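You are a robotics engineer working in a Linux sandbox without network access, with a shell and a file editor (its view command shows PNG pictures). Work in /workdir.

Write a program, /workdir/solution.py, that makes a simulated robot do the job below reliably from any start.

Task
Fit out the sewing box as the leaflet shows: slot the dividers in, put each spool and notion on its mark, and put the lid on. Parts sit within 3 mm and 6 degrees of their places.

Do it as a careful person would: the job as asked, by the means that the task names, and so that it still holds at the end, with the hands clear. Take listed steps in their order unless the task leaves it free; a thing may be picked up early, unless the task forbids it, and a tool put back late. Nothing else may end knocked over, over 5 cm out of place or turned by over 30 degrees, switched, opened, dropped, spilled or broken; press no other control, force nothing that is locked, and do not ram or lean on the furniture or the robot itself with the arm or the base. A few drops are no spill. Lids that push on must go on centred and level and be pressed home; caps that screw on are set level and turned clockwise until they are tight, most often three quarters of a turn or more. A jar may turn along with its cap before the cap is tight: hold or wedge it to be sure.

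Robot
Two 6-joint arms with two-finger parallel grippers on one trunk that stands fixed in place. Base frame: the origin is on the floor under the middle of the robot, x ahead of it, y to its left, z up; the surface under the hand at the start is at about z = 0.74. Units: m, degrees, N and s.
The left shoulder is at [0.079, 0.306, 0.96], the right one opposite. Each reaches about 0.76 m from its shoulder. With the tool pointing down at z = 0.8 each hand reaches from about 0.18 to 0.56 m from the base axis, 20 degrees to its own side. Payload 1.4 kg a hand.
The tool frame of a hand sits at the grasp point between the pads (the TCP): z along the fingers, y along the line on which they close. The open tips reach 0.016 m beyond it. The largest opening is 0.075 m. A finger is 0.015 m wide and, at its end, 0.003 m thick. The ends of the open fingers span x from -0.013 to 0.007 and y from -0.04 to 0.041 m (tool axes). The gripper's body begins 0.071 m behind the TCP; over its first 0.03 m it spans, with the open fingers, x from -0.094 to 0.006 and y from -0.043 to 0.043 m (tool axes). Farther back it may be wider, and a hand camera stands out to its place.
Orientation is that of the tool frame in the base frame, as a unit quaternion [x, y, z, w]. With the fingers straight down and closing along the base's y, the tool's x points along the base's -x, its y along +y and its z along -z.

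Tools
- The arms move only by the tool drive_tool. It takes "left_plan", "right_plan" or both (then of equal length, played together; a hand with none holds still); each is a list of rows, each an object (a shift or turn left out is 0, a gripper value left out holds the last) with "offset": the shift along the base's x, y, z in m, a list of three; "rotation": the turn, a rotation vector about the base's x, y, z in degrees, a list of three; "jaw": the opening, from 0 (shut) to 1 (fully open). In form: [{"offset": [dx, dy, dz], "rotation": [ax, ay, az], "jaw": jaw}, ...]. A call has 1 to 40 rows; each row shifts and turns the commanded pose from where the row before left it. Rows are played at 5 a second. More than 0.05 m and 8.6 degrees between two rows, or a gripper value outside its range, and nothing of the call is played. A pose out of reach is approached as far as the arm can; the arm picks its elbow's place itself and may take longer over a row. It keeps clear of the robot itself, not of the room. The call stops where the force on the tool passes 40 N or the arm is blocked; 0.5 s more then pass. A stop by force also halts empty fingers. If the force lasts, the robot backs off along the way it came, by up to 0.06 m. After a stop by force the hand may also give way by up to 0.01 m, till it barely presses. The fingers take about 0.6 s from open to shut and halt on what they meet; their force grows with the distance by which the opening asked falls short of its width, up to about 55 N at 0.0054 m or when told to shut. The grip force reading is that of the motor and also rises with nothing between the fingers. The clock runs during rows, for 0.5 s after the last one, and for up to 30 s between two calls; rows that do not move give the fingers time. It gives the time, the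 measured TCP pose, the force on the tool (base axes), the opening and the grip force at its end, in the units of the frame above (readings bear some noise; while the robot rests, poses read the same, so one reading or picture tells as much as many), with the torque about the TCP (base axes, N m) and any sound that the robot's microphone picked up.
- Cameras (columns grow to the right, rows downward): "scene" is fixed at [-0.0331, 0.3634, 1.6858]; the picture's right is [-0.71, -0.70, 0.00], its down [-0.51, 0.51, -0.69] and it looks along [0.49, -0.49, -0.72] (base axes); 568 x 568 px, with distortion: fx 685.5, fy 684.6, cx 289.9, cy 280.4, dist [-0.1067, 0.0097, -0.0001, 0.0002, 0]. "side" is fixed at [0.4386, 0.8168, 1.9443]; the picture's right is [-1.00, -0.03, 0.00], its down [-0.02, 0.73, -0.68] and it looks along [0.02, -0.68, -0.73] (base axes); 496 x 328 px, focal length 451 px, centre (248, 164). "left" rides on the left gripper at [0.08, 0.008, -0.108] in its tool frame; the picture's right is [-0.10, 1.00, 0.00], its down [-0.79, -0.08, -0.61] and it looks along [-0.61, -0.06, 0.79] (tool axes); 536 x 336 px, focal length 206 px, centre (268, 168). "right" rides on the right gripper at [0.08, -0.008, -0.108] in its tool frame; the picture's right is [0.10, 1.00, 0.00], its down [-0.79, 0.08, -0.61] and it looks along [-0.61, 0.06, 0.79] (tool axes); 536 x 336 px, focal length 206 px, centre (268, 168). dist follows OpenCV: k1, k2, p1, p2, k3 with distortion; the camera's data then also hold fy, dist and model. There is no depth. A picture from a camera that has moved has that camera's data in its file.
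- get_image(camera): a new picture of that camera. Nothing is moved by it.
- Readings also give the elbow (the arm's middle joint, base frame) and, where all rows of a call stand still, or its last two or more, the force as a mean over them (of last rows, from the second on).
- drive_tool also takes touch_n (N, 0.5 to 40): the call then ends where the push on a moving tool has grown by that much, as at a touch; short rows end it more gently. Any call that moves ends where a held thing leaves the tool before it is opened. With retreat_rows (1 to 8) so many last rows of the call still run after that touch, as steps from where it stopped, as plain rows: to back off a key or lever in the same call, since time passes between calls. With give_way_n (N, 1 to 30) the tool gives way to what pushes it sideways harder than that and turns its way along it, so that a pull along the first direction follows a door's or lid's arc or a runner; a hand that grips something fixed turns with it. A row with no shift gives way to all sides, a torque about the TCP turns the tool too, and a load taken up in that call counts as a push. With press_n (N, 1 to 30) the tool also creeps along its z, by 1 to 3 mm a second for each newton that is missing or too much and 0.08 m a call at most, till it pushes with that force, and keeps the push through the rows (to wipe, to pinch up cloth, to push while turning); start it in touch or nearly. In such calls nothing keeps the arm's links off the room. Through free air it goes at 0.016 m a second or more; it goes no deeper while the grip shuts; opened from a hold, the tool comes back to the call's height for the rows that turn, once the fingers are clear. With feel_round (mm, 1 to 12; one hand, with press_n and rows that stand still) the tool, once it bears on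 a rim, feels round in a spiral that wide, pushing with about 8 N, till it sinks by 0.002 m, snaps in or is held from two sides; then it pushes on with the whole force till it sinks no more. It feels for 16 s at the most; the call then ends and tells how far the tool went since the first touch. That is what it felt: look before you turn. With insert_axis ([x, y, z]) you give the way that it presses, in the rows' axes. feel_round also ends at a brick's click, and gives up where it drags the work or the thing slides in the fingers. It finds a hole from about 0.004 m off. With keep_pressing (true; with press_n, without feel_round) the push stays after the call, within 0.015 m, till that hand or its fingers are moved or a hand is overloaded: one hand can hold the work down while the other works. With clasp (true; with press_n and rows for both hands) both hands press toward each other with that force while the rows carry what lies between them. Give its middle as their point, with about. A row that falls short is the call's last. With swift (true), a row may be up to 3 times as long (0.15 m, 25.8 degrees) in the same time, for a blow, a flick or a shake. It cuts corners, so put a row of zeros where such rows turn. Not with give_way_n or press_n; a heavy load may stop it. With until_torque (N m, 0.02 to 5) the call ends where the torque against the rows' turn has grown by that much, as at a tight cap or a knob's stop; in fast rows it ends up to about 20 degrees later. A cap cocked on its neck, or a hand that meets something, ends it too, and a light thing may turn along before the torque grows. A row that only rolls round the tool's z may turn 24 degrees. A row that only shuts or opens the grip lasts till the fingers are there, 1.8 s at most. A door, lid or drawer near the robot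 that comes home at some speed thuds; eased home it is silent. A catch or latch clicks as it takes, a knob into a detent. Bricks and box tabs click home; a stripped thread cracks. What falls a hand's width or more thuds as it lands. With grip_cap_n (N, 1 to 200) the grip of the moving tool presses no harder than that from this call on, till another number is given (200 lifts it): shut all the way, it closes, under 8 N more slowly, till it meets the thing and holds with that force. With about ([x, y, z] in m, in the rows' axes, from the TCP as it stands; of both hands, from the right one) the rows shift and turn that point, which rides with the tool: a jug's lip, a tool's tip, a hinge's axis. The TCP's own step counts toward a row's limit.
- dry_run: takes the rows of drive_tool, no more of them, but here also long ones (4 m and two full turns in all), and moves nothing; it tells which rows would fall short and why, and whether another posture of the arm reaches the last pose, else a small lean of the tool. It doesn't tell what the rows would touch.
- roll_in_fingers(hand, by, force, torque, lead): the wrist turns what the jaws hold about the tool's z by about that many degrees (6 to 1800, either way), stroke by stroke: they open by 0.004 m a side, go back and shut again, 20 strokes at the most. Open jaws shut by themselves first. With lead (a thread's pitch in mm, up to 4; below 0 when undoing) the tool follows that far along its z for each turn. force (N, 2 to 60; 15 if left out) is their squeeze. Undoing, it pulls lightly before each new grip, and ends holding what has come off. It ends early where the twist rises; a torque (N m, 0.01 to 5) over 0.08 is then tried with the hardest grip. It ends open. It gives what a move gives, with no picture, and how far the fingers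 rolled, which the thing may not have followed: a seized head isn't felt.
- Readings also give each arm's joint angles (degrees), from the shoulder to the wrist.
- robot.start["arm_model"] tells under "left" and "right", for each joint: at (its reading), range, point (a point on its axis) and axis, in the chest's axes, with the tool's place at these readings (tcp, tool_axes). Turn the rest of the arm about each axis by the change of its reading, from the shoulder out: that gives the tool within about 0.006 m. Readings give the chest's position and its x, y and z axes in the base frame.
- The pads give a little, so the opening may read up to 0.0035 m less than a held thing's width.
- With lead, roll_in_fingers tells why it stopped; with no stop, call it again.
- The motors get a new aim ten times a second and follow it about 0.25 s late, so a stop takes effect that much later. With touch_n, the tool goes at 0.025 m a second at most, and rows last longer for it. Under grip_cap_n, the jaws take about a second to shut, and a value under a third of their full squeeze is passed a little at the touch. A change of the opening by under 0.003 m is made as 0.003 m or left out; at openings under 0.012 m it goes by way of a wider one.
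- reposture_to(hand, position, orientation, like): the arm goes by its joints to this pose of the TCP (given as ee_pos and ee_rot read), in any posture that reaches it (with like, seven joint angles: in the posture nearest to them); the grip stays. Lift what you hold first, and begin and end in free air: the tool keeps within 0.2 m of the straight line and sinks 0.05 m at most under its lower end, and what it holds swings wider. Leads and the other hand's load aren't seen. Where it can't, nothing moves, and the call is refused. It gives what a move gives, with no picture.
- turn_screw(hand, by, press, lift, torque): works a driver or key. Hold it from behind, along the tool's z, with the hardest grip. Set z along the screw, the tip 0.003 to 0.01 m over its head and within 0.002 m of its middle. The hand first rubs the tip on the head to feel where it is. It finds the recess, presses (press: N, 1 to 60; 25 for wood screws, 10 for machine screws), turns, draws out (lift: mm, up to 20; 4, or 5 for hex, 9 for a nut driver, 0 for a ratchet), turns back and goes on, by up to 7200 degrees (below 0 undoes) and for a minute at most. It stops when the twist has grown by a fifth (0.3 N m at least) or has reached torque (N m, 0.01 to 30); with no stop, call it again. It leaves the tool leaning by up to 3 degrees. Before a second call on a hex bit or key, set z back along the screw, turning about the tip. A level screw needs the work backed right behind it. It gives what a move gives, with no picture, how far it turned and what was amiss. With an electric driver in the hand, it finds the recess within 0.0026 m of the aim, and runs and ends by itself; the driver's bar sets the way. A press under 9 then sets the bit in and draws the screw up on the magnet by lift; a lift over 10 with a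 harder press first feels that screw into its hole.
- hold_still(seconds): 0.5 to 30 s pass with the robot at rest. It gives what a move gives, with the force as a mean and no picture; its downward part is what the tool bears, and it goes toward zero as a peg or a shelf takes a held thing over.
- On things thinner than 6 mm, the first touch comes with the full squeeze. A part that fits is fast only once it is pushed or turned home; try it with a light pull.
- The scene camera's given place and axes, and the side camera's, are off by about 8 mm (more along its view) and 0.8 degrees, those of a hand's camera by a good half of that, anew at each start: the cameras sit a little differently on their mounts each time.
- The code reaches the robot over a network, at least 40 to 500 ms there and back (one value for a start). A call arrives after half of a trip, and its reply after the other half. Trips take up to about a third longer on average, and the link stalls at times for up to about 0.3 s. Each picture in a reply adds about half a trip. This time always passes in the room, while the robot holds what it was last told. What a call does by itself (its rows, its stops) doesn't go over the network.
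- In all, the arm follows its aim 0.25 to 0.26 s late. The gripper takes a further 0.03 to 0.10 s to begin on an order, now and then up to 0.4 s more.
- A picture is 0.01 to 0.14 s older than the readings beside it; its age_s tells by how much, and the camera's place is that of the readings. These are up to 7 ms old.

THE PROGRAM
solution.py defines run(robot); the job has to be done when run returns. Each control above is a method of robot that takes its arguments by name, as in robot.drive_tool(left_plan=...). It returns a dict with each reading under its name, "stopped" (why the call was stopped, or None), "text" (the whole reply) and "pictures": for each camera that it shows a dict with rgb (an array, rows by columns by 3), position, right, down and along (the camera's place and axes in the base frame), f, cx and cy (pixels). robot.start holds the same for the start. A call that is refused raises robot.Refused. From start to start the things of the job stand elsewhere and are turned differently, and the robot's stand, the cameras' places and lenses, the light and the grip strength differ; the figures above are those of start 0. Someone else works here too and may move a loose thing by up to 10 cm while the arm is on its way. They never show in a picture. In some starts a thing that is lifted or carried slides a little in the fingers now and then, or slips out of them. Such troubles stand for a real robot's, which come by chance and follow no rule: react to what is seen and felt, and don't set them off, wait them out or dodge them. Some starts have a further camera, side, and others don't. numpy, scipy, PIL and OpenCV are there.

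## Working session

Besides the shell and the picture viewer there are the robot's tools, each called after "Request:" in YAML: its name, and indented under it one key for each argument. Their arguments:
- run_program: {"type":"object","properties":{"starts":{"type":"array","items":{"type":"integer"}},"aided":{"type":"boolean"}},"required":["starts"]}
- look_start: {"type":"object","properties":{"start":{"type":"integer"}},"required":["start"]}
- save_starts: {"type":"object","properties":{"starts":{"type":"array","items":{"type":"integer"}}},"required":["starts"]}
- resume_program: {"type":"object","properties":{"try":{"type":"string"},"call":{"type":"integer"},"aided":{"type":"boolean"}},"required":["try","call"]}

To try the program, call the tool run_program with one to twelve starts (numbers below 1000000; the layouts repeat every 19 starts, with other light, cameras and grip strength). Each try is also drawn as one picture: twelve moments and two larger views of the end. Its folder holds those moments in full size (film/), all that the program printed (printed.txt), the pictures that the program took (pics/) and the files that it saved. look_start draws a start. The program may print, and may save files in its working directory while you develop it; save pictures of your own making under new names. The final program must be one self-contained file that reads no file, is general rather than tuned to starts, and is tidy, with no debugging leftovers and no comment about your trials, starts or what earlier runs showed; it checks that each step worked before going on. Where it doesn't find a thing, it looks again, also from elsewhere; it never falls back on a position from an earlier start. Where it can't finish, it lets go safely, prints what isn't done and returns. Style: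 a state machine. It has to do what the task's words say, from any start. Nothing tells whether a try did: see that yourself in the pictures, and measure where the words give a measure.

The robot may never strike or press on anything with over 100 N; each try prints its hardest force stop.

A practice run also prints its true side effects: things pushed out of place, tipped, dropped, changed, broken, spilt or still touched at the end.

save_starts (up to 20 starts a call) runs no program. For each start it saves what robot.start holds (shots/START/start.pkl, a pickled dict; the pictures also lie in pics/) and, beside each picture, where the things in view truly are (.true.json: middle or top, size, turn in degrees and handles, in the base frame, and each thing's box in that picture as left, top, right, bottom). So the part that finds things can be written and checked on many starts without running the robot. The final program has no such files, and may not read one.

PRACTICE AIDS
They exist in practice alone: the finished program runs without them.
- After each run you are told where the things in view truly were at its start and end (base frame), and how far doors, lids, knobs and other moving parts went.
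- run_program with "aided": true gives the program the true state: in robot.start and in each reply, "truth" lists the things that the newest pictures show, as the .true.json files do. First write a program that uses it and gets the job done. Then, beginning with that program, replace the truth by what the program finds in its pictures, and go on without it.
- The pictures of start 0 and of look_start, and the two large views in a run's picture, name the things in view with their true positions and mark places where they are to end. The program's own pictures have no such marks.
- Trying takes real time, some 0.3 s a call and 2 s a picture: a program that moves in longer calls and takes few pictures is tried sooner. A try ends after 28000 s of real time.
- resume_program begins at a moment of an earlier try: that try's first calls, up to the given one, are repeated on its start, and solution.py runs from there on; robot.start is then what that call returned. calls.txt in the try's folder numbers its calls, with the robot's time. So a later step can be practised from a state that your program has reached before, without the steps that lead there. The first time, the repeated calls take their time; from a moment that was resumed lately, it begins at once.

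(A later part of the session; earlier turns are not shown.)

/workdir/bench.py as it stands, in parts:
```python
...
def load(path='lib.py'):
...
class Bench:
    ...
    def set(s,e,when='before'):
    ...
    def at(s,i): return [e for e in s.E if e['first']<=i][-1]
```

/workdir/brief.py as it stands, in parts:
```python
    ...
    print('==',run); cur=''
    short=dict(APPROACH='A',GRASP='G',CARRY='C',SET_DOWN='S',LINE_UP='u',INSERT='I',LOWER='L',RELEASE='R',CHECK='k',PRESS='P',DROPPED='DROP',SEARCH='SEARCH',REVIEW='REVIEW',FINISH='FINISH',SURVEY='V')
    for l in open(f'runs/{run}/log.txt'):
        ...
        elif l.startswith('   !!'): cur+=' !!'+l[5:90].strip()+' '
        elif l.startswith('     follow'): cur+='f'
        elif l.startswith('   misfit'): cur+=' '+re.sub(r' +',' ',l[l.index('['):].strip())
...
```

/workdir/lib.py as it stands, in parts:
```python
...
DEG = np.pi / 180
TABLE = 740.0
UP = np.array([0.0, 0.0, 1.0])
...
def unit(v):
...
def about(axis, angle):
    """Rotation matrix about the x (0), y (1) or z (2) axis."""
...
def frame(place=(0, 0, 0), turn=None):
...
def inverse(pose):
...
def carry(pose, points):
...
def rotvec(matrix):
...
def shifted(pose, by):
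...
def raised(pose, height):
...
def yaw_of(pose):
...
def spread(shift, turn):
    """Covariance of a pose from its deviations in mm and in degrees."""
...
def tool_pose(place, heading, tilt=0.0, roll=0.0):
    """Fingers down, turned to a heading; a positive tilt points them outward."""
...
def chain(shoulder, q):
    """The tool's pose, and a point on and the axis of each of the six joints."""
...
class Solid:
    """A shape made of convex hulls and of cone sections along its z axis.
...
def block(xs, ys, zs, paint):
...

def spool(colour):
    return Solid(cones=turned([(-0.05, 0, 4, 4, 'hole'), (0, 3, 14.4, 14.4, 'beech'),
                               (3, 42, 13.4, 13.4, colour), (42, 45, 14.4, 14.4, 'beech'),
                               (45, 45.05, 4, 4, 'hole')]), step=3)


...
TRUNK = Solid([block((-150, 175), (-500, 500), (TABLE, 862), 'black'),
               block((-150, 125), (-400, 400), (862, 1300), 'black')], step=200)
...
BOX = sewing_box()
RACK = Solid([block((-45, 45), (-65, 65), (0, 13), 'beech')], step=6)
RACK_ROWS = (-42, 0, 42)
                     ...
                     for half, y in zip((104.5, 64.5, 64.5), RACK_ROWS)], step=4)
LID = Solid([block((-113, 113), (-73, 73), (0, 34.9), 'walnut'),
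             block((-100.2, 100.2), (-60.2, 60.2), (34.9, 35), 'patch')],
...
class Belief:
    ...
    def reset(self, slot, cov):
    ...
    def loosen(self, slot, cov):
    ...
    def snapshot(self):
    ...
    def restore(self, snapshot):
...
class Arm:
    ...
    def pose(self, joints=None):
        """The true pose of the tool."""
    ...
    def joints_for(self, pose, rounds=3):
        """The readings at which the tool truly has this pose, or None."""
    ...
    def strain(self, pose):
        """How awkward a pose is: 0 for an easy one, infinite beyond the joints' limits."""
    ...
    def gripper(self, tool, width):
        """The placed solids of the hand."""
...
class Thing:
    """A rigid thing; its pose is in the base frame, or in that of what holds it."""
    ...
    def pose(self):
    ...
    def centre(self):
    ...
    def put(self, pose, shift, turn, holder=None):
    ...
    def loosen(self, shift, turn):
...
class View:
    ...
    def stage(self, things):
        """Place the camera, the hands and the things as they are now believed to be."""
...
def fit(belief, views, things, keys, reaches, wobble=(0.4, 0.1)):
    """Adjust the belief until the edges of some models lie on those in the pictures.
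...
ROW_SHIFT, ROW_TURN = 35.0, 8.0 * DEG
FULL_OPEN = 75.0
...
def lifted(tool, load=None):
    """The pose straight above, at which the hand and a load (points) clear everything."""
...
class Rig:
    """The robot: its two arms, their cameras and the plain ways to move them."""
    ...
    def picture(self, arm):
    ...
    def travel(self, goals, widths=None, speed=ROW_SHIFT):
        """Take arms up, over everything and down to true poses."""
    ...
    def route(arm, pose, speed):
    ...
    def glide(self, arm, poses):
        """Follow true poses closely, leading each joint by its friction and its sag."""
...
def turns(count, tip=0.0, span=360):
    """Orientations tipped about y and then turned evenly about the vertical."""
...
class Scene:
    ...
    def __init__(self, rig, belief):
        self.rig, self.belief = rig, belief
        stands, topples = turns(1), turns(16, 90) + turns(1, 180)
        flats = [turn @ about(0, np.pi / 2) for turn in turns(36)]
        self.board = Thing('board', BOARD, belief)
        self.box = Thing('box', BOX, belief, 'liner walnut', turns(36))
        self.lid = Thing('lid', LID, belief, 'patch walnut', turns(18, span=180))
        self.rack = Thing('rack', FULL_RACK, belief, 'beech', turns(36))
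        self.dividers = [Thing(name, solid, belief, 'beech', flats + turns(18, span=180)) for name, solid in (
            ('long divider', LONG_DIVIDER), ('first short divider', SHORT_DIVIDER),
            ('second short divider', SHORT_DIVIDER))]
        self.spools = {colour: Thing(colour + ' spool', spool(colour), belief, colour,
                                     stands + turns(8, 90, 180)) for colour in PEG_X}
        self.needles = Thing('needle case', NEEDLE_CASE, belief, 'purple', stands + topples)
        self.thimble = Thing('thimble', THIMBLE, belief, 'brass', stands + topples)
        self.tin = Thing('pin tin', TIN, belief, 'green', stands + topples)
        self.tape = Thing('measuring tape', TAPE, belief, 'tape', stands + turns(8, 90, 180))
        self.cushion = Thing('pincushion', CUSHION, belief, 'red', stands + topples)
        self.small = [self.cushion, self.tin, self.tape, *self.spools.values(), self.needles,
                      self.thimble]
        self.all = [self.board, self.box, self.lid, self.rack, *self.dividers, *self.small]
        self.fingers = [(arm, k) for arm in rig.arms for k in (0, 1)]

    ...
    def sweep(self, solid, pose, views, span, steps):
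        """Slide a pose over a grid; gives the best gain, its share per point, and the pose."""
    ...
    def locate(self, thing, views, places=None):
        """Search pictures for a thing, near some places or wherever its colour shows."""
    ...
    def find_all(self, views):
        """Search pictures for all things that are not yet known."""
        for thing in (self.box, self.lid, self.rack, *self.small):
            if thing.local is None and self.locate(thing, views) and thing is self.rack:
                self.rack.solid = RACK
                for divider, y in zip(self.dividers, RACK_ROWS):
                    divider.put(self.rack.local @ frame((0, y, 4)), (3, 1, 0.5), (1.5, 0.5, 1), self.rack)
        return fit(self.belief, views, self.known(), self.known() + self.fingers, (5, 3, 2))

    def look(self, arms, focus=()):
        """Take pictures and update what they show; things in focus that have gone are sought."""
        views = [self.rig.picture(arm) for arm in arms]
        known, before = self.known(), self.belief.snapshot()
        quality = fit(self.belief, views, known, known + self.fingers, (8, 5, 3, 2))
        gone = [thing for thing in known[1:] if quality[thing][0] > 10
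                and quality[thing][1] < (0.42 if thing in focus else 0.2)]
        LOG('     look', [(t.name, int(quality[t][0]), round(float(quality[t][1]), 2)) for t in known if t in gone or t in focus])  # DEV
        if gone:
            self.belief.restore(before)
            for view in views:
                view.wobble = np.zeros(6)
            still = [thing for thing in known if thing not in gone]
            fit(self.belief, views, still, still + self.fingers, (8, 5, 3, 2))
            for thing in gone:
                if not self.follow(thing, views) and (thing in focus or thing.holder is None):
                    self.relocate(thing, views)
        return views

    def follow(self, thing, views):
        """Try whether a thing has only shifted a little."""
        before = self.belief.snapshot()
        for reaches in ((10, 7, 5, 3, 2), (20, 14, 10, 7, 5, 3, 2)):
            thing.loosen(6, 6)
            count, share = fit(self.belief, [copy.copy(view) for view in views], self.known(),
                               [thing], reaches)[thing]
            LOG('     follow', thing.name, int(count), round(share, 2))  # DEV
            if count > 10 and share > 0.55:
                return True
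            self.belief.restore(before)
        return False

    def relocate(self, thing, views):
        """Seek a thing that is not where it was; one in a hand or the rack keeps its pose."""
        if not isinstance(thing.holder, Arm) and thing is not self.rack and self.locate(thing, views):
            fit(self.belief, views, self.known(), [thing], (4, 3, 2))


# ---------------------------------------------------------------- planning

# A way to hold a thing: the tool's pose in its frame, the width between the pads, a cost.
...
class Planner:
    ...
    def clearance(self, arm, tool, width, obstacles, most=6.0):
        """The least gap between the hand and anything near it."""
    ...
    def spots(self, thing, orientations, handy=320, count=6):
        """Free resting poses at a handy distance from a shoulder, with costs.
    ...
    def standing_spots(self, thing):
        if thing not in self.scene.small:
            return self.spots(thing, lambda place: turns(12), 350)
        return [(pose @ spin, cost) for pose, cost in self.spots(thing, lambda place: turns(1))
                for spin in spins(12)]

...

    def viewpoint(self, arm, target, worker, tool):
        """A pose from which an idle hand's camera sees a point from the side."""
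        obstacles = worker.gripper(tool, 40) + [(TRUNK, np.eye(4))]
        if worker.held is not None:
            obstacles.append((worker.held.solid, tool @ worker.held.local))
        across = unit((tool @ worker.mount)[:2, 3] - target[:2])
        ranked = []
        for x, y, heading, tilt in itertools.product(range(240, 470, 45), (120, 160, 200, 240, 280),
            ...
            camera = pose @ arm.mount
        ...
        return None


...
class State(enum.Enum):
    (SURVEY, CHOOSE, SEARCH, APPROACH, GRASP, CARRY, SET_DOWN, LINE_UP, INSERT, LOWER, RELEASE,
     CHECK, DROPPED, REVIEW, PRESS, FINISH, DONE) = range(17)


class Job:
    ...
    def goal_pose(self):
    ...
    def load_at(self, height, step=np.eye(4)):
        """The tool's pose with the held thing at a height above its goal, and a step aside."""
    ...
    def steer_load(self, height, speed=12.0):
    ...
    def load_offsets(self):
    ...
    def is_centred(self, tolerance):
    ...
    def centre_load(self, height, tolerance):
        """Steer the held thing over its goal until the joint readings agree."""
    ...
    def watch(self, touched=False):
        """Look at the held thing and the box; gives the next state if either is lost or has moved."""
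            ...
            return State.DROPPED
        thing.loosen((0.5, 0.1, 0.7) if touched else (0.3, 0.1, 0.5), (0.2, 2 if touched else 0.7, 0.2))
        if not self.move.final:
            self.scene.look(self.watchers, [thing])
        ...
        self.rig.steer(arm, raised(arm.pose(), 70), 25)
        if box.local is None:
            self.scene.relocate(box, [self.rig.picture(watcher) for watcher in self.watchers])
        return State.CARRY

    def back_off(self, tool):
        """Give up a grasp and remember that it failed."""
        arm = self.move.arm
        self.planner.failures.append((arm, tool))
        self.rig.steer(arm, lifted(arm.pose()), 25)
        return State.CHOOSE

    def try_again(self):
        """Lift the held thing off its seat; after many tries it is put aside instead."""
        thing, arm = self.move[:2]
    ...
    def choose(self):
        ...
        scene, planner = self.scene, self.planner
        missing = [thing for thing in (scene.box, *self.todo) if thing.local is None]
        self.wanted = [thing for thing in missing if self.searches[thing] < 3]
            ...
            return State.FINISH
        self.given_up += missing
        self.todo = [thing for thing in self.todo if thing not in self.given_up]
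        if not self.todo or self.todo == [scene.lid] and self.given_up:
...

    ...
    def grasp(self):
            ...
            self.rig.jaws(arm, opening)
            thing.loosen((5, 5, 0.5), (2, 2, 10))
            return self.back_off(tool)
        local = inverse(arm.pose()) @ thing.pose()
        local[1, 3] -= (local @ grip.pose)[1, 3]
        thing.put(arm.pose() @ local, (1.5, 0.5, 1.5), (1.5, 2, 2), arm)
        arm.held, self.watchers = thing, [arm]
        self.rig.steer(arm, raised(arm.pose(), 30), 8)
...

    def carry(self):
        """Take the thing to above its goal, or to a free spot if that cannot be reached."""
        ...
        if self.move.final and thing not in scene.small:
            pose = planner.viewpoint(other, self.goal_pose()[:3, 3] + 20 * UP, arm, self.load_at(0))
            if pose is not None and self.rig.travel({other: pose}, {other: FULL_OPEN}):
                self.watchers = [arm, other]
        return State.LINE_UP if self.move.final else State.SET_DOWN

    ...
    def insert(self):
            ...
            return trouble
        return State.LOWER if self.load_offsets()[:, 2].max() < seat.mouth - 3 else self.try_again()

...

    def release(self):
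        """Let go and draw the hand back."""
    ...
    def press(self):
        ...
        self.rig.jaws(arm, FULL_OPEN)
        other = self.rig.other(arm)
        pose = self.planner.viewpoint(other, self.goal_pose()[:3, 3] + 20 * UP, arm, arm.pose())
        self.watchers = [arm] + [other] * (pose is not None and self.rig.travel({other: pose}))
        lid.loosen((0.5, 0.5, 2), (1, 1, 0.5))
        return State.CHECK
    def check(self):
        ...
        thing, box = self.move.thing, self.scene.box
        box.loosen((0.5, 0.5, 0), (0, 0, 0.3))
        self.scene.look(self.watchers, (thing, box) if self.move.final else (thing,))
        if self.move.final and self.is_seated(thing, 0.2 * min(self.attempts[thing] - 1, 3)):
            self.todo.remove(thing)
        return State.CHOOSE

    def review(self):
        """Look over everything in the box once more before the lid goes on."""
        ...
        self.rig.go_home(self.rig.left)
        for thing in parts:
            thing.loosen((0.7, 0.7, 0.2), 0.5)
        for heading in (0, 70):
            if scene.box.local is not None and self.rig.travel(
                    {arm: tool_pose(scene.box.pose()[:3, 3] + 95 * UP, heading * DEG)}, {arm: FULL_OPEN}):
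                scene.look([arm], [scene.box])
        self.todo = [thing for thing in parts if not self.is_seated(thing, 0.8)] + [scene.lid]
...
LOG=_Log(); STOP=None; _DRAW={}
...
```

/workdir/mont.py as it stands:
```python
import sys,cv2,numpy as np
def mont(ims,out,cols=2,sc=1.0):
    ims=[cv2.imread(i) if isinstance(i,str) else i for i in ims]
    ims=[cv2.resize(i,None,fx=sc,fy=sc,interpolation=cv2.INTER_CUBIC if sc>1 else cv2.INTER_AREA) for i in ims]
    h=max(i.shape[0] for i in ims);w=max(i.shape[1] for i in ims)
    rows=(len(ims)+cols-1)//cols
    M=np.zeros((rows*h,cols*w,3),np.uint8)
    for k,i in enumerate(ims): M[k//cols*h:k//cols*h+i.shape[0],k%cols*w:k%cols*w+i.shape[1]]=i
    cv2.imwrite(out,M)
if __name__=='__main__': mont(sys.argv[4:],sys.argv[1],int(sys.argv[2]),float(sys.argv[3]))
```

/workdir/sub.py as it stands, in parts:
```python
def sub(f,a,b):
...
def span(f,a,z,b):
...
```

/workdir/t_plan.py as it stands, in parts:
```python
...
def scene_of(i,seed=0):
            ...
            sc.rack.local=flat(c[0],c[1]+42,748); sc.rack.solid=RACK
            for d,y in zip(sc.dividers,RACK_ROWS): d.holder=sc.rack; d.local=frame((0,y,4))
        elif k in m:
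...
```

```bash
cd /workdir; python show.py 015_start1 v/a.png 2 1.75 - 296 297 301 302 324 325; sed -n '/^\[299 /,/^\[327 /p' runs/015_start1/log.txt | grep -v look | cut -c1-100 | head -12
```

```text
[299 t=579] INSERT long divider
   seen [ 0.3  0.3 17.6  0.3 -0.3 17.2] [ 0.  -0.6  0.2]
[302 t=589] LOWER long divider
   seen [ 1.5  0.3 15.9  1.5  0.5 16.2] [-1.8  2.  11.2]
   seen [ 1.1  0.5 16.6  1.1  0.6 16.4] [-1.3  0.6 15.2]
   seen [ 1.2  0.6 16.7  1.2  0.7 16.1] [-2.   1.  19.3]
   seen [ 1.4  0.7 16.2  1.4  0.8 16.6] [-1.1  1.4 25.4]
[316 t=612] LINE_UP long divider
   seen [-1.3 -0.8 32.3 -1.3 -0.5 33.5] [-1.2  0.3  0.4]
   centred [ 0.  -0.4 32.2  0.   0.2 31.4]
   seen [-0.2  0.1 31.4 -0.3  1.3 32.6] [-0.6 -0.5  0.3]
   centred [ 0.4 -0.  32.3  0.4 -0.  32.3]
```

View /workdir/v/a.png

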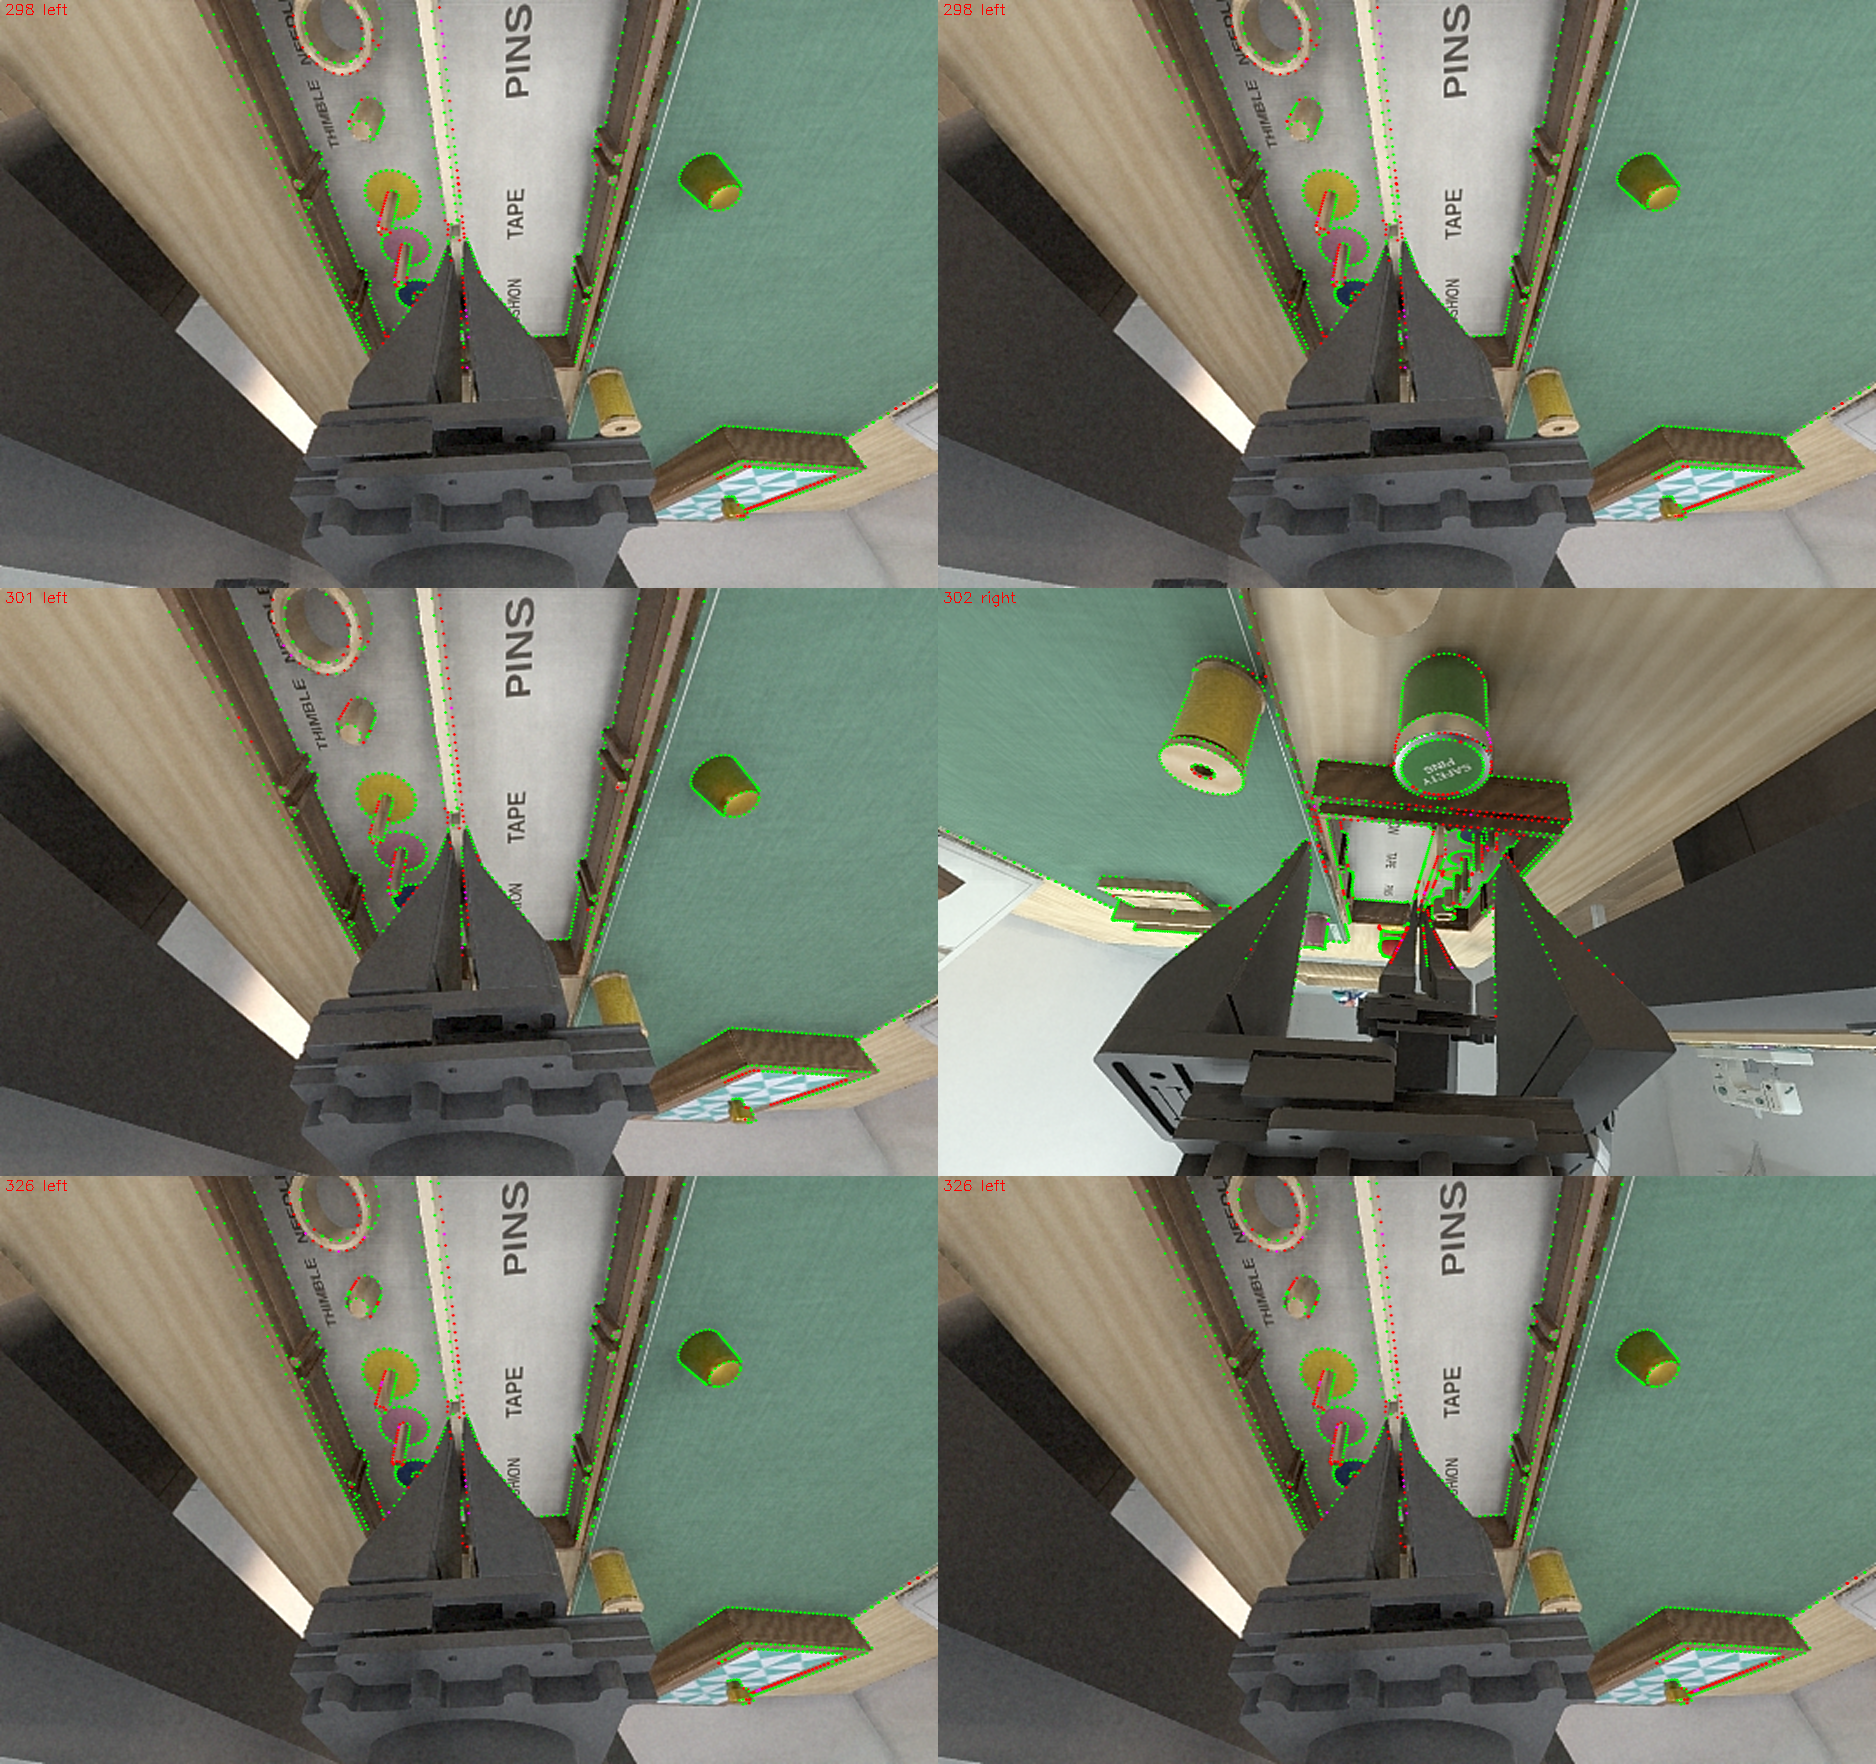

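```bash
cd /workdir; export OMP_NUM_THREADS=1; python - <<'E'
import bench,numpy as np
M=bench.load('lib.py'); B=bench.Bench(M,'015_start1')
for i in (298,301,304,307,310,314,329,332,484,490,566):
    e=B.at(i+1); arms,focus=B.set(e,'after'); r=[x for x in B.R.all[:e['first']] if x[0]=='drive_tool'][-1][2]
    L,R=B.rig.arms; print(e['first'],r['left_force'],r['left_ft_torque'],r['right_force'],np.array(r['left_ee_pos'])*1000,np.array(r['right_ee_pos'])*1000,'gap',round(B.job.planner.clearance(R,R.pose(),75,L.gripper(L.pose(),4),200)),M.inverse(focus[0].local)[:3,3])
E
```

```text
298 [0.5, -0.6, -0.4] [0.0, 0.01, 0.04] [0.2, 0.0, -0.7] [297.   46.8 807.3] [333.1 -99.9 834.9] gap 42 [-13.21   0.31  25.35]
301 [0.0, -0.6, 0.2] [0.01, 0.01, 0.01] [0.0, -1.3, 0.1] [297.6  46.2 792.5] [333.  -99.8 834.9] gap 44 [-12.86   0.32  24.87]
304 [-1.8, 2.0, 11.2] [-0.08, 0.07, -0.07] [0.5, 0.0, 0.5] [297.6  45.2 789.9] [333.  -99.8 834.9] gap 43 [-12.85   0.27  24.21]
307 [-1.3, 0.6, 15.2] [0.1, 0.07, -0.06] [0.1, -1.0, 0.0] [297.9  45.7 789.7] [333.  -99.8 834.9] gap 43 [-12.76   0.22  23.75]
310 [-2.0, 1.0, 19.3] [0.09, 0.09, -0.06] [0.0, 0.3, 0.5] [298.   45.6 789. ] [333.  -99.8 834.9] gap 43 [-12.63   0.21  23.49]
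313 [-1.1, 1.4, 25.4] [0.05, 0.13, -0.03] [-0.5, 0.2, 0.8] [297.5  45.7 788.4] [333.  -99.8 834.9] gap 43 [-12.63   0.14  23.32]
329 [-1.1, 1.1, 1.2] [-0.12, 0.04, 0.05] [-0.1, -0.5, -0.3] [296.4  43.2 794.6] [333.  -99.7 834.9] gap 40 [-12.02   0.14  22.46]
332 [0.4, 0.2, 3.7] [-0.24, -0.02, 0.03] [0.5, -0.7, -0.6] [296.4  43.  794.5] [333.  -99.7 834.9] gap 40 [-11.97   0.12  22.4 ]
484 [-2.8, 2.8, 15.6] [-0.06, 0.06, -0.12] [-0.1, 0.0, 0.2] [296.   46.5 791.4] [ 333.4 -101.1  835.1] gap 56 [-11.09   0.27  25.44]
490 [-4.2, 5.7, 26.9] [-0.08, 0.1, -0.21] [-2.0, 0.1, -0.4] [295.5  45.4 789.9] [ 333.4 -101.1  835.1] gap 55 [-10.82   0.29  24.82]
565 [0.1, 0.2, 1.5] [-0.09, -0.01, 0.05] [-0.8, 0.2, -0.2] [295.7  10.9 781.6] [ 426.8 -186.4  836.5] gap 62 [20.77  0.19 28.98]
```

```bash
cd /workdir; export OMP_NUM_THREADS=1; python - <<'E'
import bench,numpy as np
M=bench.load('lib.py'); B=bench.Bench(M,'015_start1')
for i in (103,121,140,260,298,304,314,332,420,484,490,545,566,575):
    e=B.at(i+1); arms,focus=B.set(e,'after'); r=[x for x in B.R.all[:e['first']] if x[0]=='drive_tool'][-1][2]
    L,R=B.rig.arms; bx=B.scene.box.pose(); print(e['first'],bx[:3,3],round(M.yaw_of(bx)/M.DEG,1),'L',L.pose()[:3,3],np.array(r['left_ee_pos'])*1000,'R',R.pose()[:3,3],L.errors[:6]/M.DEG)
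E
python show.py 015_start1 v/a.png 3 4 190,0,350,260 n304 304 n565; python show.py 015_start1 v/b.png 3 8 230,110,310,200 n305 305 n302; python -c "
import cv2,numpy as np
I=[cv2.imread(f'v/{k}.png')[:,:1918] for k in 'ab']; cv2.imwrite('v/a.png',cv2.resize(np.vstack(I),None,fx=.8,fy=.8))"
```

```text
103 [309.09  45.74 740.26] 89.9 L [278.29 378.79 949.84] [277.8 383.6 950.2] R [239.72  43.24 821.83] [0.48 0.33 0.11 4.47 2.13 8.51]
120 [309.11  45.92 740.29] 89.8 L [310.71  46.44 831.39] [299.3  34.2 835.2] R [ 330.94 -113.78  832.76] [ 0.58  0.55 -0.09  4.64  2.15  8.57]
139 [309.12  45.84 740.36] 89.8 L [310.25  41.85 799.59] [298.   29.6 804.8] R [ 330.7  -113.38  832.71] [ 0.58  0.51 -0.11  4.73  2.19  8.64]
261 [308.94  45.49 740.44] 89.8 L [311.73  62.52 796.74] [299.7  51.  800.9] R [ 330.72 -114.1   833.57] [ 0.56  0.51 -0.02  4.78  2.32  8.87]
298 [308.92  45.2  740.45] 89.8 L [308.52  58.43 803.46] [297.   46.8 807.3] R [ 330.07 -113.91  833.32] [ 0.56  0.54 -0.03  4.77  2.3   8.91]
304 [309.02  45.22 740.46] 89.8 L [309.72  56.57 786.67] [297.6  45.2 789.9] R [ 329.96 -113.8   833.33] [ 0.56  0.55 -0.04  4.78  2.3   8.92]
313 [309.05  45.25 740.46] 89.7 L [309.96  56.52 786.17] [297.5  45.7 788.4] R [ 329.88 -113.77  833.34] [ 0.55  0.54 -0.04  4.78  2.28  8.93]
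332 [309.02  45.2  740.47] 89.8 L [309.67  55.83 790.67] [296.4  43.  794.5] R [ 329.9  -113.67  833.37] [ 0.56  0.57 -0.04  4.77  2.29  8.95]
419 [308.87  45.29 740.48] 89.8 L [309.21  62.45 807.91] [298.3  52.  814.2] R [ 330.69 -115.9   834.19] [ 0.53  0.54 -0.04  4.83  2.32  8.97]
484 [309.06  45.1  740.49] 89.8 L [307.65  56.86 787.02] [296.   46.5 791.4] R [ 330.1  -114.91  833.61] [ 0.5   0.59 -0.07  4.78  2.29  9.  ]
490 [309.05  45.11 740.49] 89.8 L [308.1   56.2  786.31] [295.5  45.4 789.9] R [ 330.   -114.9   833.61] [ 0.5   0.6  -0.07  4.78  2.28  9.  ]
541 [309.09  44.71 740.49] 89.8 L [311.52  23.76 826.75] [298.6  11.  831.8] R [ 421.58 -196.8   834.95] [ 0.5   0.64 -0.09  4.77  2.29  9.  ]
565 [308.9   44.58 740.49] 89.8 L [309.08  23.7  776.75] [295.7  10.9 781.6] R [ 421.18 -196.25  834.82] [ 0.5   0.68 -0.1   4.76  2.29  9.01]
575 [308.89  44.76 740.48] 89.7 L [311.96  23.86 825.36] [300.2  12.6 830.4] R [ 421.09 -196.11  834.71] [ 0.49  0.69 -0.1   4.75  2.29  9.  ]
```

View /workdir/v/a.png

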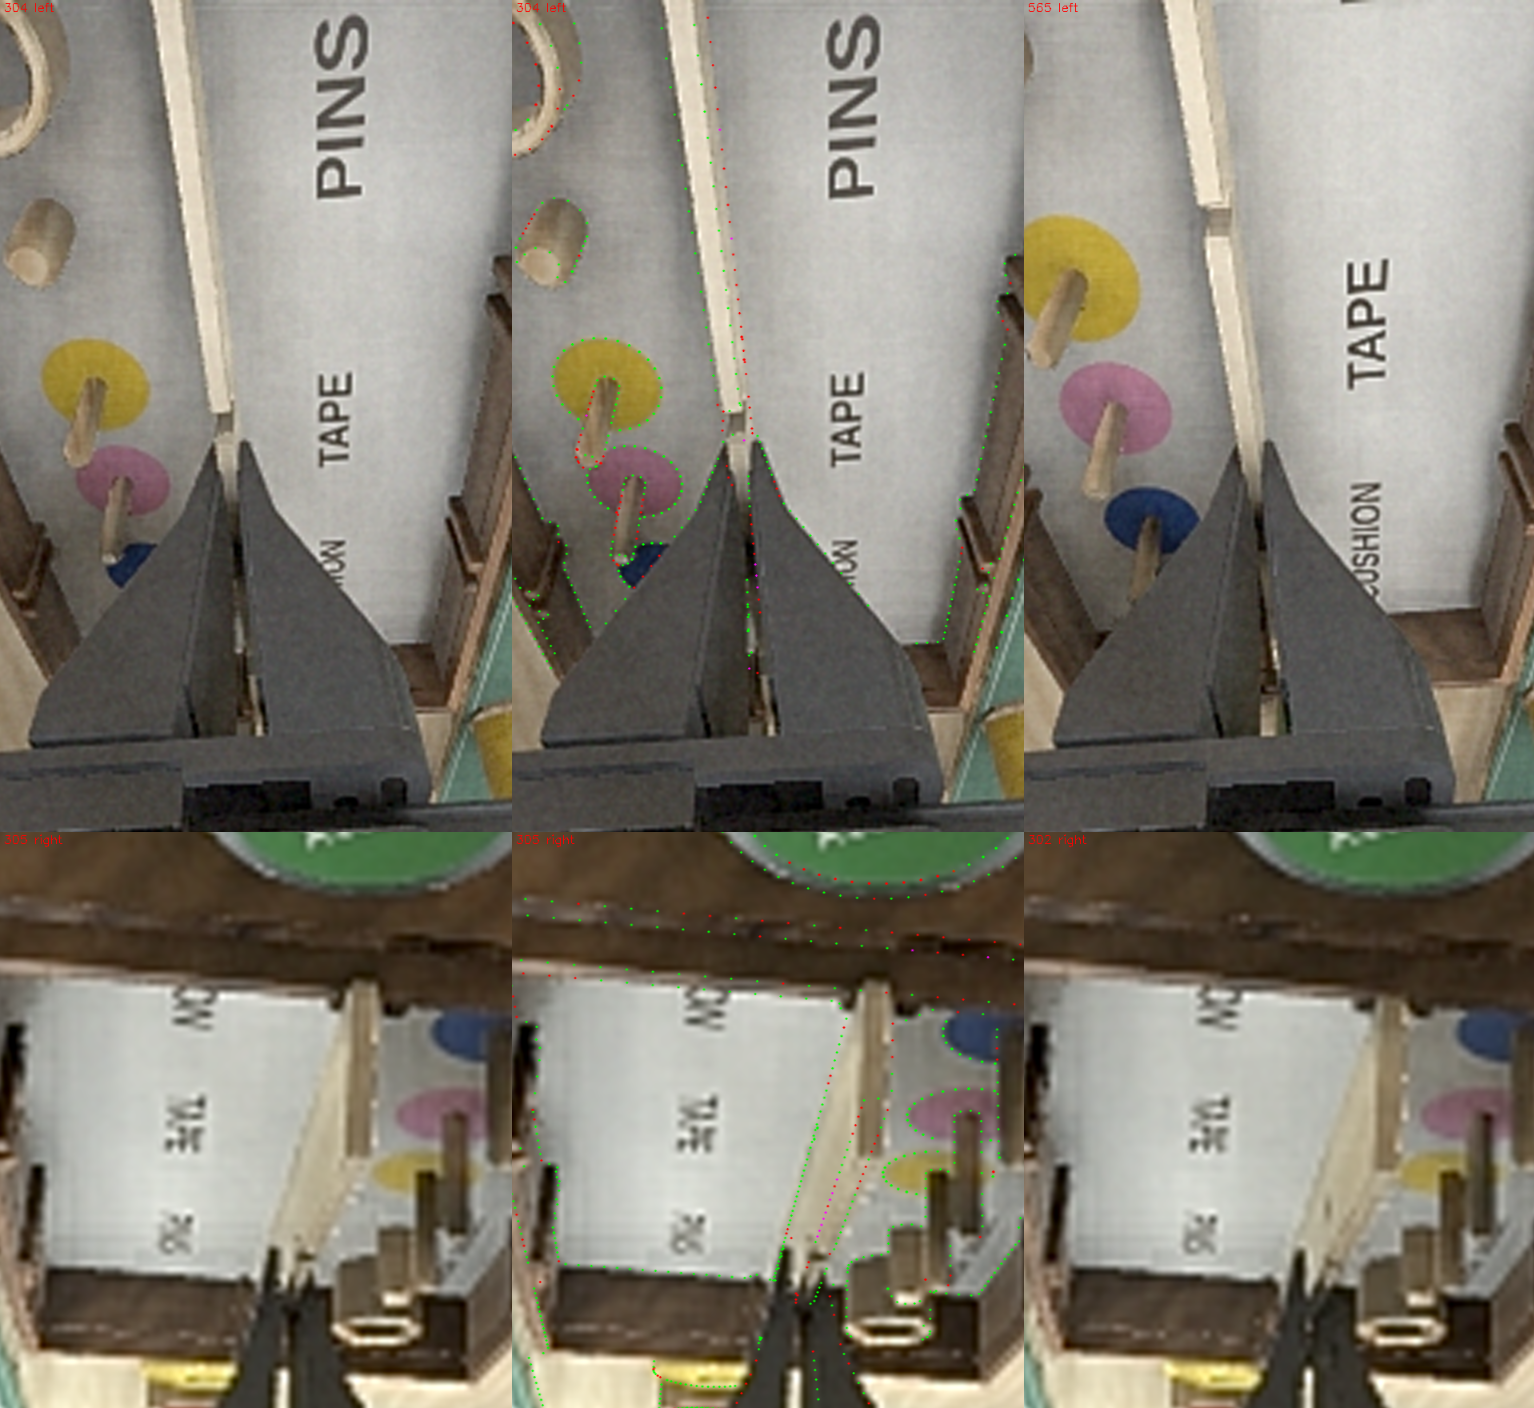

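```bash
cd /workdir; export OMP_NUM_THREADS=1; python - <<'E'
from sub import *
# ---- shapes
span('s2_shapes.py',"RACK = Solid(","LID = Solid","""RACK_ROWS = ((104.5, -42), (64.5, 0), (64.5, 42))
RACK, FULL_RACK = rack(()), rack(RACK_ROWS)
""")
sub('s2_shapes.py',"def spool(colour):",'''def rack(rows):
    """The holder with dividers in it, given as (half length, place)."""
    return Solid([block((-45, 45), (-65, 65), (0, 13), 'beech')]
                 + [block((-half, half), (y - 2, y + 2), (4, 32), 'beech') for half, y in rows], step=5)


def spool(colour):''')
# ---- scene
sub('s6_scene.py',"for divider, y in zip(self.dividers, RACK_ROWS):","for divider, (_, y) in zip(self.dividers, RACK_ROWS):")
span('s6_scene.py',"    def look(self","",'''    def look(self, arms, focus=()):
        """Take pictures and update what they show; things that seem to have gone are sought."""
        views = [self.rig.picture(arm) for arm in arms]
        known, before = self.known(), self.belief.snapshot()
        quality = fit(self.belief, views, known, known + self.fingers, (8, 5, 3, 2))
        doubtful = [thing for thing in known[1:] if quality[thing][0] > 10 and quality[thing][1]
                    < (0.28 if thing not in focus else 0.4 if thing in self.dividers else 0.48)]
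        LOG('     look', [(t.name, int(quality[t][0]), round(float(quality[t][1]), 2)) for t in known if t in doubtful or t in focus])  # DEV
        if doubtful:
            self.belief.restore(before)
            for view in views:
                view.wobble = np.zeros(6)
            still = [thing for thing in known if thing not in doubtful and thing.holder not in doubtful]
            fit(self.belief, views, still, still + self.fingers, (8, 5, 3, 2))
            for thing in doubtful:
                if thing in self.known() and (thing in focus or thing.holder is None):
                    self.follow(thing, views)
        return views

    def presence(self, thing, views):
        """How well a thing's colours show where it is believed to be: in all, and per point."""
        for view in views:
            view.stage([other for other in self.known() if other is not thing])
        return self.sweep(thing.solid, thing.pose(), views, 0, 0)[:2]

    def follow(self, thing, views):
        """Try whether a thing has shifted a little or gone elsewhere, or only shows badly."""
        before = self.belief.snapshot()
        held = isinstance(thing.holder, Arm)
        total, gain = self.presence(thing, views)
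        for reaches in ((10, 7, 5, 3, 2), (20, 14, 10, 7, 5, 3, 2)):
            thing.loosen(*(((6, 0.2, 6), (0.5, 8, 0.5)) if held else ((6, 6, 3), (4, 4, 6))))
            count, share = fit(self.belief, [copy.copy(view) for view in views], self.known(),
                               [thing], reaches)[thing]
            LOG('     follow', thing.name, int(count), round(share, 2), np.array([gain, total, self.presence(thing, views)[0]]))  # DEV
            if count > 10 and share > 0.6 and self.presence(thing, views)[0] > total - 0.05 * abs(total):
                return
            self.belief.restore(before)
        if not held:
            found = self.relocate(thing, views)
            if gain > 0.7 and not (found and self.presence(thing, views)[0] > 1.3 * total):
                self.belief.restore(before)
            LOG('     relocate', thing.name, found, thing.local is not None and thing.centre())  # DEV

    def relocate(self, thing, views):
        """Seek a thing that is not where it was; the rack with the dividers that it still holds."""
        if thing is not self.rack:
            found = self.locate(thing, views)
        else:
            thing.solid = rack([row for row, divider in zip(RACK_ROWS, self.dividers)
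                                if divider.holder is thing])
            found = self.locate(thing, views)
            thing.solid = RACK
        if found:
            fit(self.belief, views, self.known(), [thing], (4, 3, 2))
        return found


''')
sub('s6_scene.py',"""            if thing.local is None and self.locate(thing, views) and thing is self.rack:
                self.rack.solid = RACK
                for divider, (_, y) in zip(self.dividers, RACK_ROWS):
                    divider.put(self.rack.local @ frame((0, y, 4)), (3, 1, 0.5), (1.5, 0.5, 1), self.rack)
""","""            self.relocate(thing, views)
""")
sub('s6_scene.py','"""Search pictures for all things that are not yet known."""','"""Search pictures for all things."""')
sub('s6_scene.py',"Thing('rack', FULL_RACK,","Thing('rack', RACK,")
sub('s6_scene.py',"""        self.spools = {colour""","""        for divider, (_, y) in zip(self.dividers, RACK_ROWS):
            divider.local, divider.holder = frame((0, y, 4)), self.rack
            belief.reset(divider.slot, spread((3, 1, 0.5), (1.5, 0.5, 1)))
        self.spools = {colour""")
# ---- planner
span('s7_plan.py',"    def viewpoint(","",'''    def viewpoint(self, arm, goal, worker, tool):
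        """A pose from which an idle hand's camera sees a long thing at its goal from the side."""
        target, ranked = goal[:3, 3] + 20 * UP, []
        for x, y, heading, tilt in itertools.product(range(250, 500, 40), range(80, 281, 40),
                                                     range(-160, 161, 20), (15, 30)):
            pose = lifted(tool_pose((x, target[1] + y * arm.side, TABLE), heading * DEG, tilt * DEG))
            camera = pose @ arm.mount
            right, down, ahead = carry(inverse(camera), target)
            if ahead > 0 and abs(right) < 0.7 * ahead and -0.55 < down / ahead < 0.05:
                sight = camera[:3, 3] - target
                endwise = max(abs(unit(sight[:2]) @ goal[:2, 0]) - 0.6, 0)
                ranked.append((np.linalg.norm(sight) / 200 + 4 * endwise + unit(sight)[2]
                               + down / ahead + arm.strain(pose), pose))
        now = worker.gripper(worker.pose(), 40)
        then = worker.gripper(tool, 40) + now
        if worker.held is not None:
            now.append((worker.held.solid, worker.held.pose()))
        for cost, pose in sorted(ranked, key=lambda entry: entry[0]):
            if cost < np.inf and self.clearance(arm, pose, FULL_OPEN, then, 55) >= 55 \\
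                    and self.clearance(arm, pose, FULL_OPEN, [(TRUNK, np.eye(4))], 20) >= 20:
                way = Rig.route(arm, pose, ROW_SHIFT) or []
                if way and all(self.clearance(arm, step, FULL_OPEN, now, 35) >= 35 for step in way[::2]):
                    return pose
        return None


''')
sub('s7_plan.py',"""            return self.spots(thing, lambda place: turns(12), 350)
""","""            # Pale wood shows best on the green board.
            return [(pose, cost + 0.7 * (thing in self.scene.dividers and pose[2, 3] < TABLE + 4))
                    for pose, cost in self.spots(thing, lambda place: turns(12), 350, 9)]
""")
# ---- job
f='s8_job.py'
sub(f,"INSERT, LOWER, RELEASE,\n     CHECK, DROPPED, REVIEW, PRESS, FINISH, DONE) = range(17)","INSERT, EASE_IN, LOWER,\n     RELEASE, CHECK, DROPPED, REVIEW, PRESS, FINISH, DONE) = range(18)")
span(f,"        thing.loosen((0.5, 0.1, 0.7) if touched","        if not self.move.final:","""        twist = 0.03 if thing in self.scene.dividers else 0.2
        thing.loosen((0.7, 0.03, 1.2) if touched else (0.3, 0.03, 0.5), (twist, 2 if touched else 0.7, twist))
""")
sub(f,"""        if box.local is None:
            self.scene.relocate(box, [self.rig.picture(watcher) for watcher in self.watchers])
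        return State.CARRY
""","""        if box.local is None:
            self.scene.relocate(box, [self.rig.picture(watcher) for watcher in self.watchers])
        return State.CARRY

    def call_watcher(self, tool):
        \"\"\"Bring the other hand's camera to look on from the side.\"\"\"
        arm, other = self.move.arm, self.rig.other(self.move.arm)
        pose = self.planner.viewpoint(other, self.goal_pose(), arm, tool)
        self.watchers = [arm]
        if pose is not None and self.rig.travel({other: pose}, {other: FULL_OPEN}):
            self.watchers.append(other)
        LOG('   watcher', pose is not None and (pose @ other.mount)[:3, 3] - self.goal_pose()[:3, 3])  # DEV
""")
span(f,"            pose = planner.viewpoint(other","        return State.LINE_UP if","            self.call_watcher(self.load_at(0))\n")
span(f,"        other = self.rig.other(arm)\n        pose = self.planner.viewpoint(other, self.goal_pose()[:3, 3] + 20","        lid.loosen((0.5","        self.call_watcher(arm.pose())\n")
sub(f,"""        local = inverse(arm.pose()) @ thing.pose()
        local[1, 3] -= (local @ grip.pose)[1, 3]
        thing.put(arm.pose() @ local, (1.5, 0.5, 1.5), (1.5, 2, 2), arm)
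""","""        # The pads centre what they hold, and turn a divider flat to them.
        off = inverse(arm.pose()) @ thing.pose() @ grip.pose
        if thing in self.scene.dividers:
            off, doubt = frame(off[:3, 3], about(1, rotvec(off[:3, :3])[1])), (0.5, 2, 0.5)
        else:
            doubt = (1.5, 2, 2)
        local = shifted(off, (0, -off[1, 3], 0)) @ inverse(grip.pose)
        thing.put(arm.pose() @ local, (2, 0.3, 2), doubt, arm)
""")
sub(f,"""            thing.loosen((5, 5, 0.5), (2, 2, 10))
            return self.back_off(tool)
""","""            thing.loosen((5, 5, 0.5), (2, 2, 10))
            if self.held_width < 1.5:
                thing.local = thing.holder = None
            return self.back_off(tool)
""")
span(f,"        return State.LOWER if self.load_offsets()[:, 2].max() < seat.mouth - 3","    def release(",'''        heights = self.load_offsets()[:, 2]
        if heights.max() < seat.mouth - (6.5 if thing in self.scene.dividers else 3):
            return State.LOWER
        if thing in self.scene.dividers and np.ptp(heights) > 1.5:
            return State.EASE_IN
        return self.try_again()

    def ease_in(self):
        """One end of a divider is in its slot: press toward that end and sweep the other one in."""
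        thing, arm = self.move[:2]
        mouth, half = self.planner.seats[thing].mouth, thing.solid.high[0]
        offsets = self.load_offsets()
        side = 1 if offsets[-1, 2] < offsets[0, 2] else -1
        shares = np.linspace(0, 1, 37)[1:]
        ends = np.c_[3 * np.sin(np.pi * shares) ** 0.5 * np.sin(6 * np.pi * shares),
                     np.interp(shares, (0.12, 1), (9, -2))]
        self.rig.glide(arm, [self.load_at(mouth - 8, frame(
            (2 * side, y / 2, z / 2), about(2, -side * y / 2 / half) @ about(1, side * z / 2 / half)))
            for y, z in ends])
        if trouble := self.watch(True):
            return trouble
        return State.LOWER if self.load_offsets()[:, 2].max() < mouth - 5 else self.try_again()

    def lower(self):
        """Take the thing all the way down, without forcing it."""
        thing, arm = self.move[:2]
        if thing is not self.scene.lid:
            self.steer_load(9, 6)
            if self.load_offsets()[:, 2].max() > 14:
                return self.try_again()
        for depth in (2, 4, 6, 9):
            if thing in self.scene.small and not (depth > 2 and self.is_centred(1.2)):
                self.centre_load(3, 0.6)
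            self.steer_load(-depth, 6)
            if trouble := self.watch(True):
                return trouble
            offsets = self.load_offsets()
            height = offsets[:, 2].mean()
            if height > 6 or abs(offsets[:, :2]).max() > 5:
                break
            if height < (3 if depth > 2 or arm.force[2] > 2 else 1.3) and self.is_centred(1 + depth / 5):
                return State.RELEASE
        return State.RELEASE if thing is self.scene.lid and height < 6 else self.try_again()

''')
sub(f,"scene.look([arm], [scene.box])","scene.look([arm], [scene.box, *parts])")
sub(f,"""        for thing in parts:
            thing.loosen((0.7, 0.7, 0.2), 0.5)
""","""        for thing in parts:
            if thing.local is not None:
                thing.loosen((0.7, 0.7, 0.2), 0.5)
""")
sub(f,"""            self.todo.remove(thing)
""","""            self.todo.remove(thing)
            if thing.holder is None:
                thing.put(thing.pose(), 0.5, 0.5, box)
""")
sub(f,"""        box.loosen((0.5, 0.5, 0), (0, 0, 0.3))
""","""        if box.local is not None:
            box.loosen((0.5, 0.5, 0), (0, 0, 0.3))
""")
sub(f,"missing = [thing for thing in (scene.box, *self.todo) if thing.local is None]","""needed = [scene.box, *self.todo]
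        needed += [scene.rack] * any(thing.holder is scene.rack for thing in needed)
        missing = [thing for thing in needed if thing.local is None]""")
sub(f,"""        self.given_up += missing
""","""        self.given_up += [thing for thing in self.todo if thing not in scene.known()]
""")
E
sed -i "s/for d,y in zip(sc.dividers,RACK_ROWS): d.holder/for d,(_,y) in zip(sc.dividers,RACK_ROWS): d.holder/" t_plan.py
sed -i "s/INSERT='I'/INSERT='I',EASE_IN='E'/; s/elif l.startswith('     follow'): cur+='f'/elif l.startswith('     follow'): cur+='f'\n        elif l.startswith('     relocate'): cur+='<'+l[14:].strip()+'>'/" brief.py
./build.sh; sed -n '/def locate/,/def find_all/p' src/s6_scene.py | head -8; python t_find.py 009_start3 009_start13 | cut -c1-300 &
python - <<'E'
import bench,numpy as np,time
M=bench.load('lib.py')
for run in ('015_start0','015_start1','015_start2','015_start5'):
    B=bench.Bench(M,run); seen=set()
    for e in B.E:
        if 'LINE_UP' in e['state'] and len(e['arms'])==2 and e['focus'][0] not in seen:
            seen.add(e['focus'][0]); (worker,arm),(t,box)=B.set(e,'after'); P=B.job.planner; goal=box.pose()@P.seats[t].pose
            arm.joints=arm.joints_for(arm.home); arm.aim=M.chain(arm.shoulder,arm.joints)[0]; t0=time.time()
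            p=P.viewpoint(arm,goal,worker,M.raised(worker.pose(),-55)); print(run,t.name,p is not None and ((p@arm.mount)[:3,3]-goal[:3,3]).round(),p is not None and p[:3,3].round(),'%.1fs'%(time.time()-t0))
E
wait
```

```text
    def locate(self, thing, views, places=None):
        """Search pictures for a thing, near some places or wherever its colour shows."""
        thing.local = thing.holder = None
        others = self.known()
        for view in views:
            view.stage(others)
            view.balance()
        before, trials = self.belief.snapshot(), []
015_start0 long divider [221. 203. 140.] [490.  81. 832.] 0.3s
015_start0 first short divider [  56. -304.  134.] [ 410. -235.  832.] 0.3s
015_start0 second short divider [  55. -304.  134.] [ 410. -164.  832.] 0.4s
015_start1 long divider [ -68. -323.  135.] [ 330. -194.  832.] 0.4s
015_start1 first short divider [   6. -308.  134.] [ 370. -191.  832.] 0.3s
015_start1 second short divider [  46. -308.  134.] [ 410. -119.  832.] 0.4s
015_start1 lid [ 13. 306. 133.] [250. 244. 839.] 0.6s
015_start2 long divider [ 210. -234.  135.] [ 490. -120.  832.] 0.3s
015_start2 first short divider [   9. -308.  135.] [ 370. -164.  832.] 0.4s
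015_start2 second short divider [ -65. -284.  135.] [ 330. -235.  832.] 0.3s
015_start2 lid [210. 208. 122.] [490.  81. 832.] 0.4s
015_start5 long divider [ 249. -177.  138.] [490. -95. 832.] 0.3s
015_start5 first short divider [  51. -307.  138.] [ 410. -179.  832.] 0.4s
015_start5 second short divider [  51. -308.  138.] [ 410. -251.  832.] 0.4s
009_start3 0.74 38s []
009_start13 0.76 34s []
```

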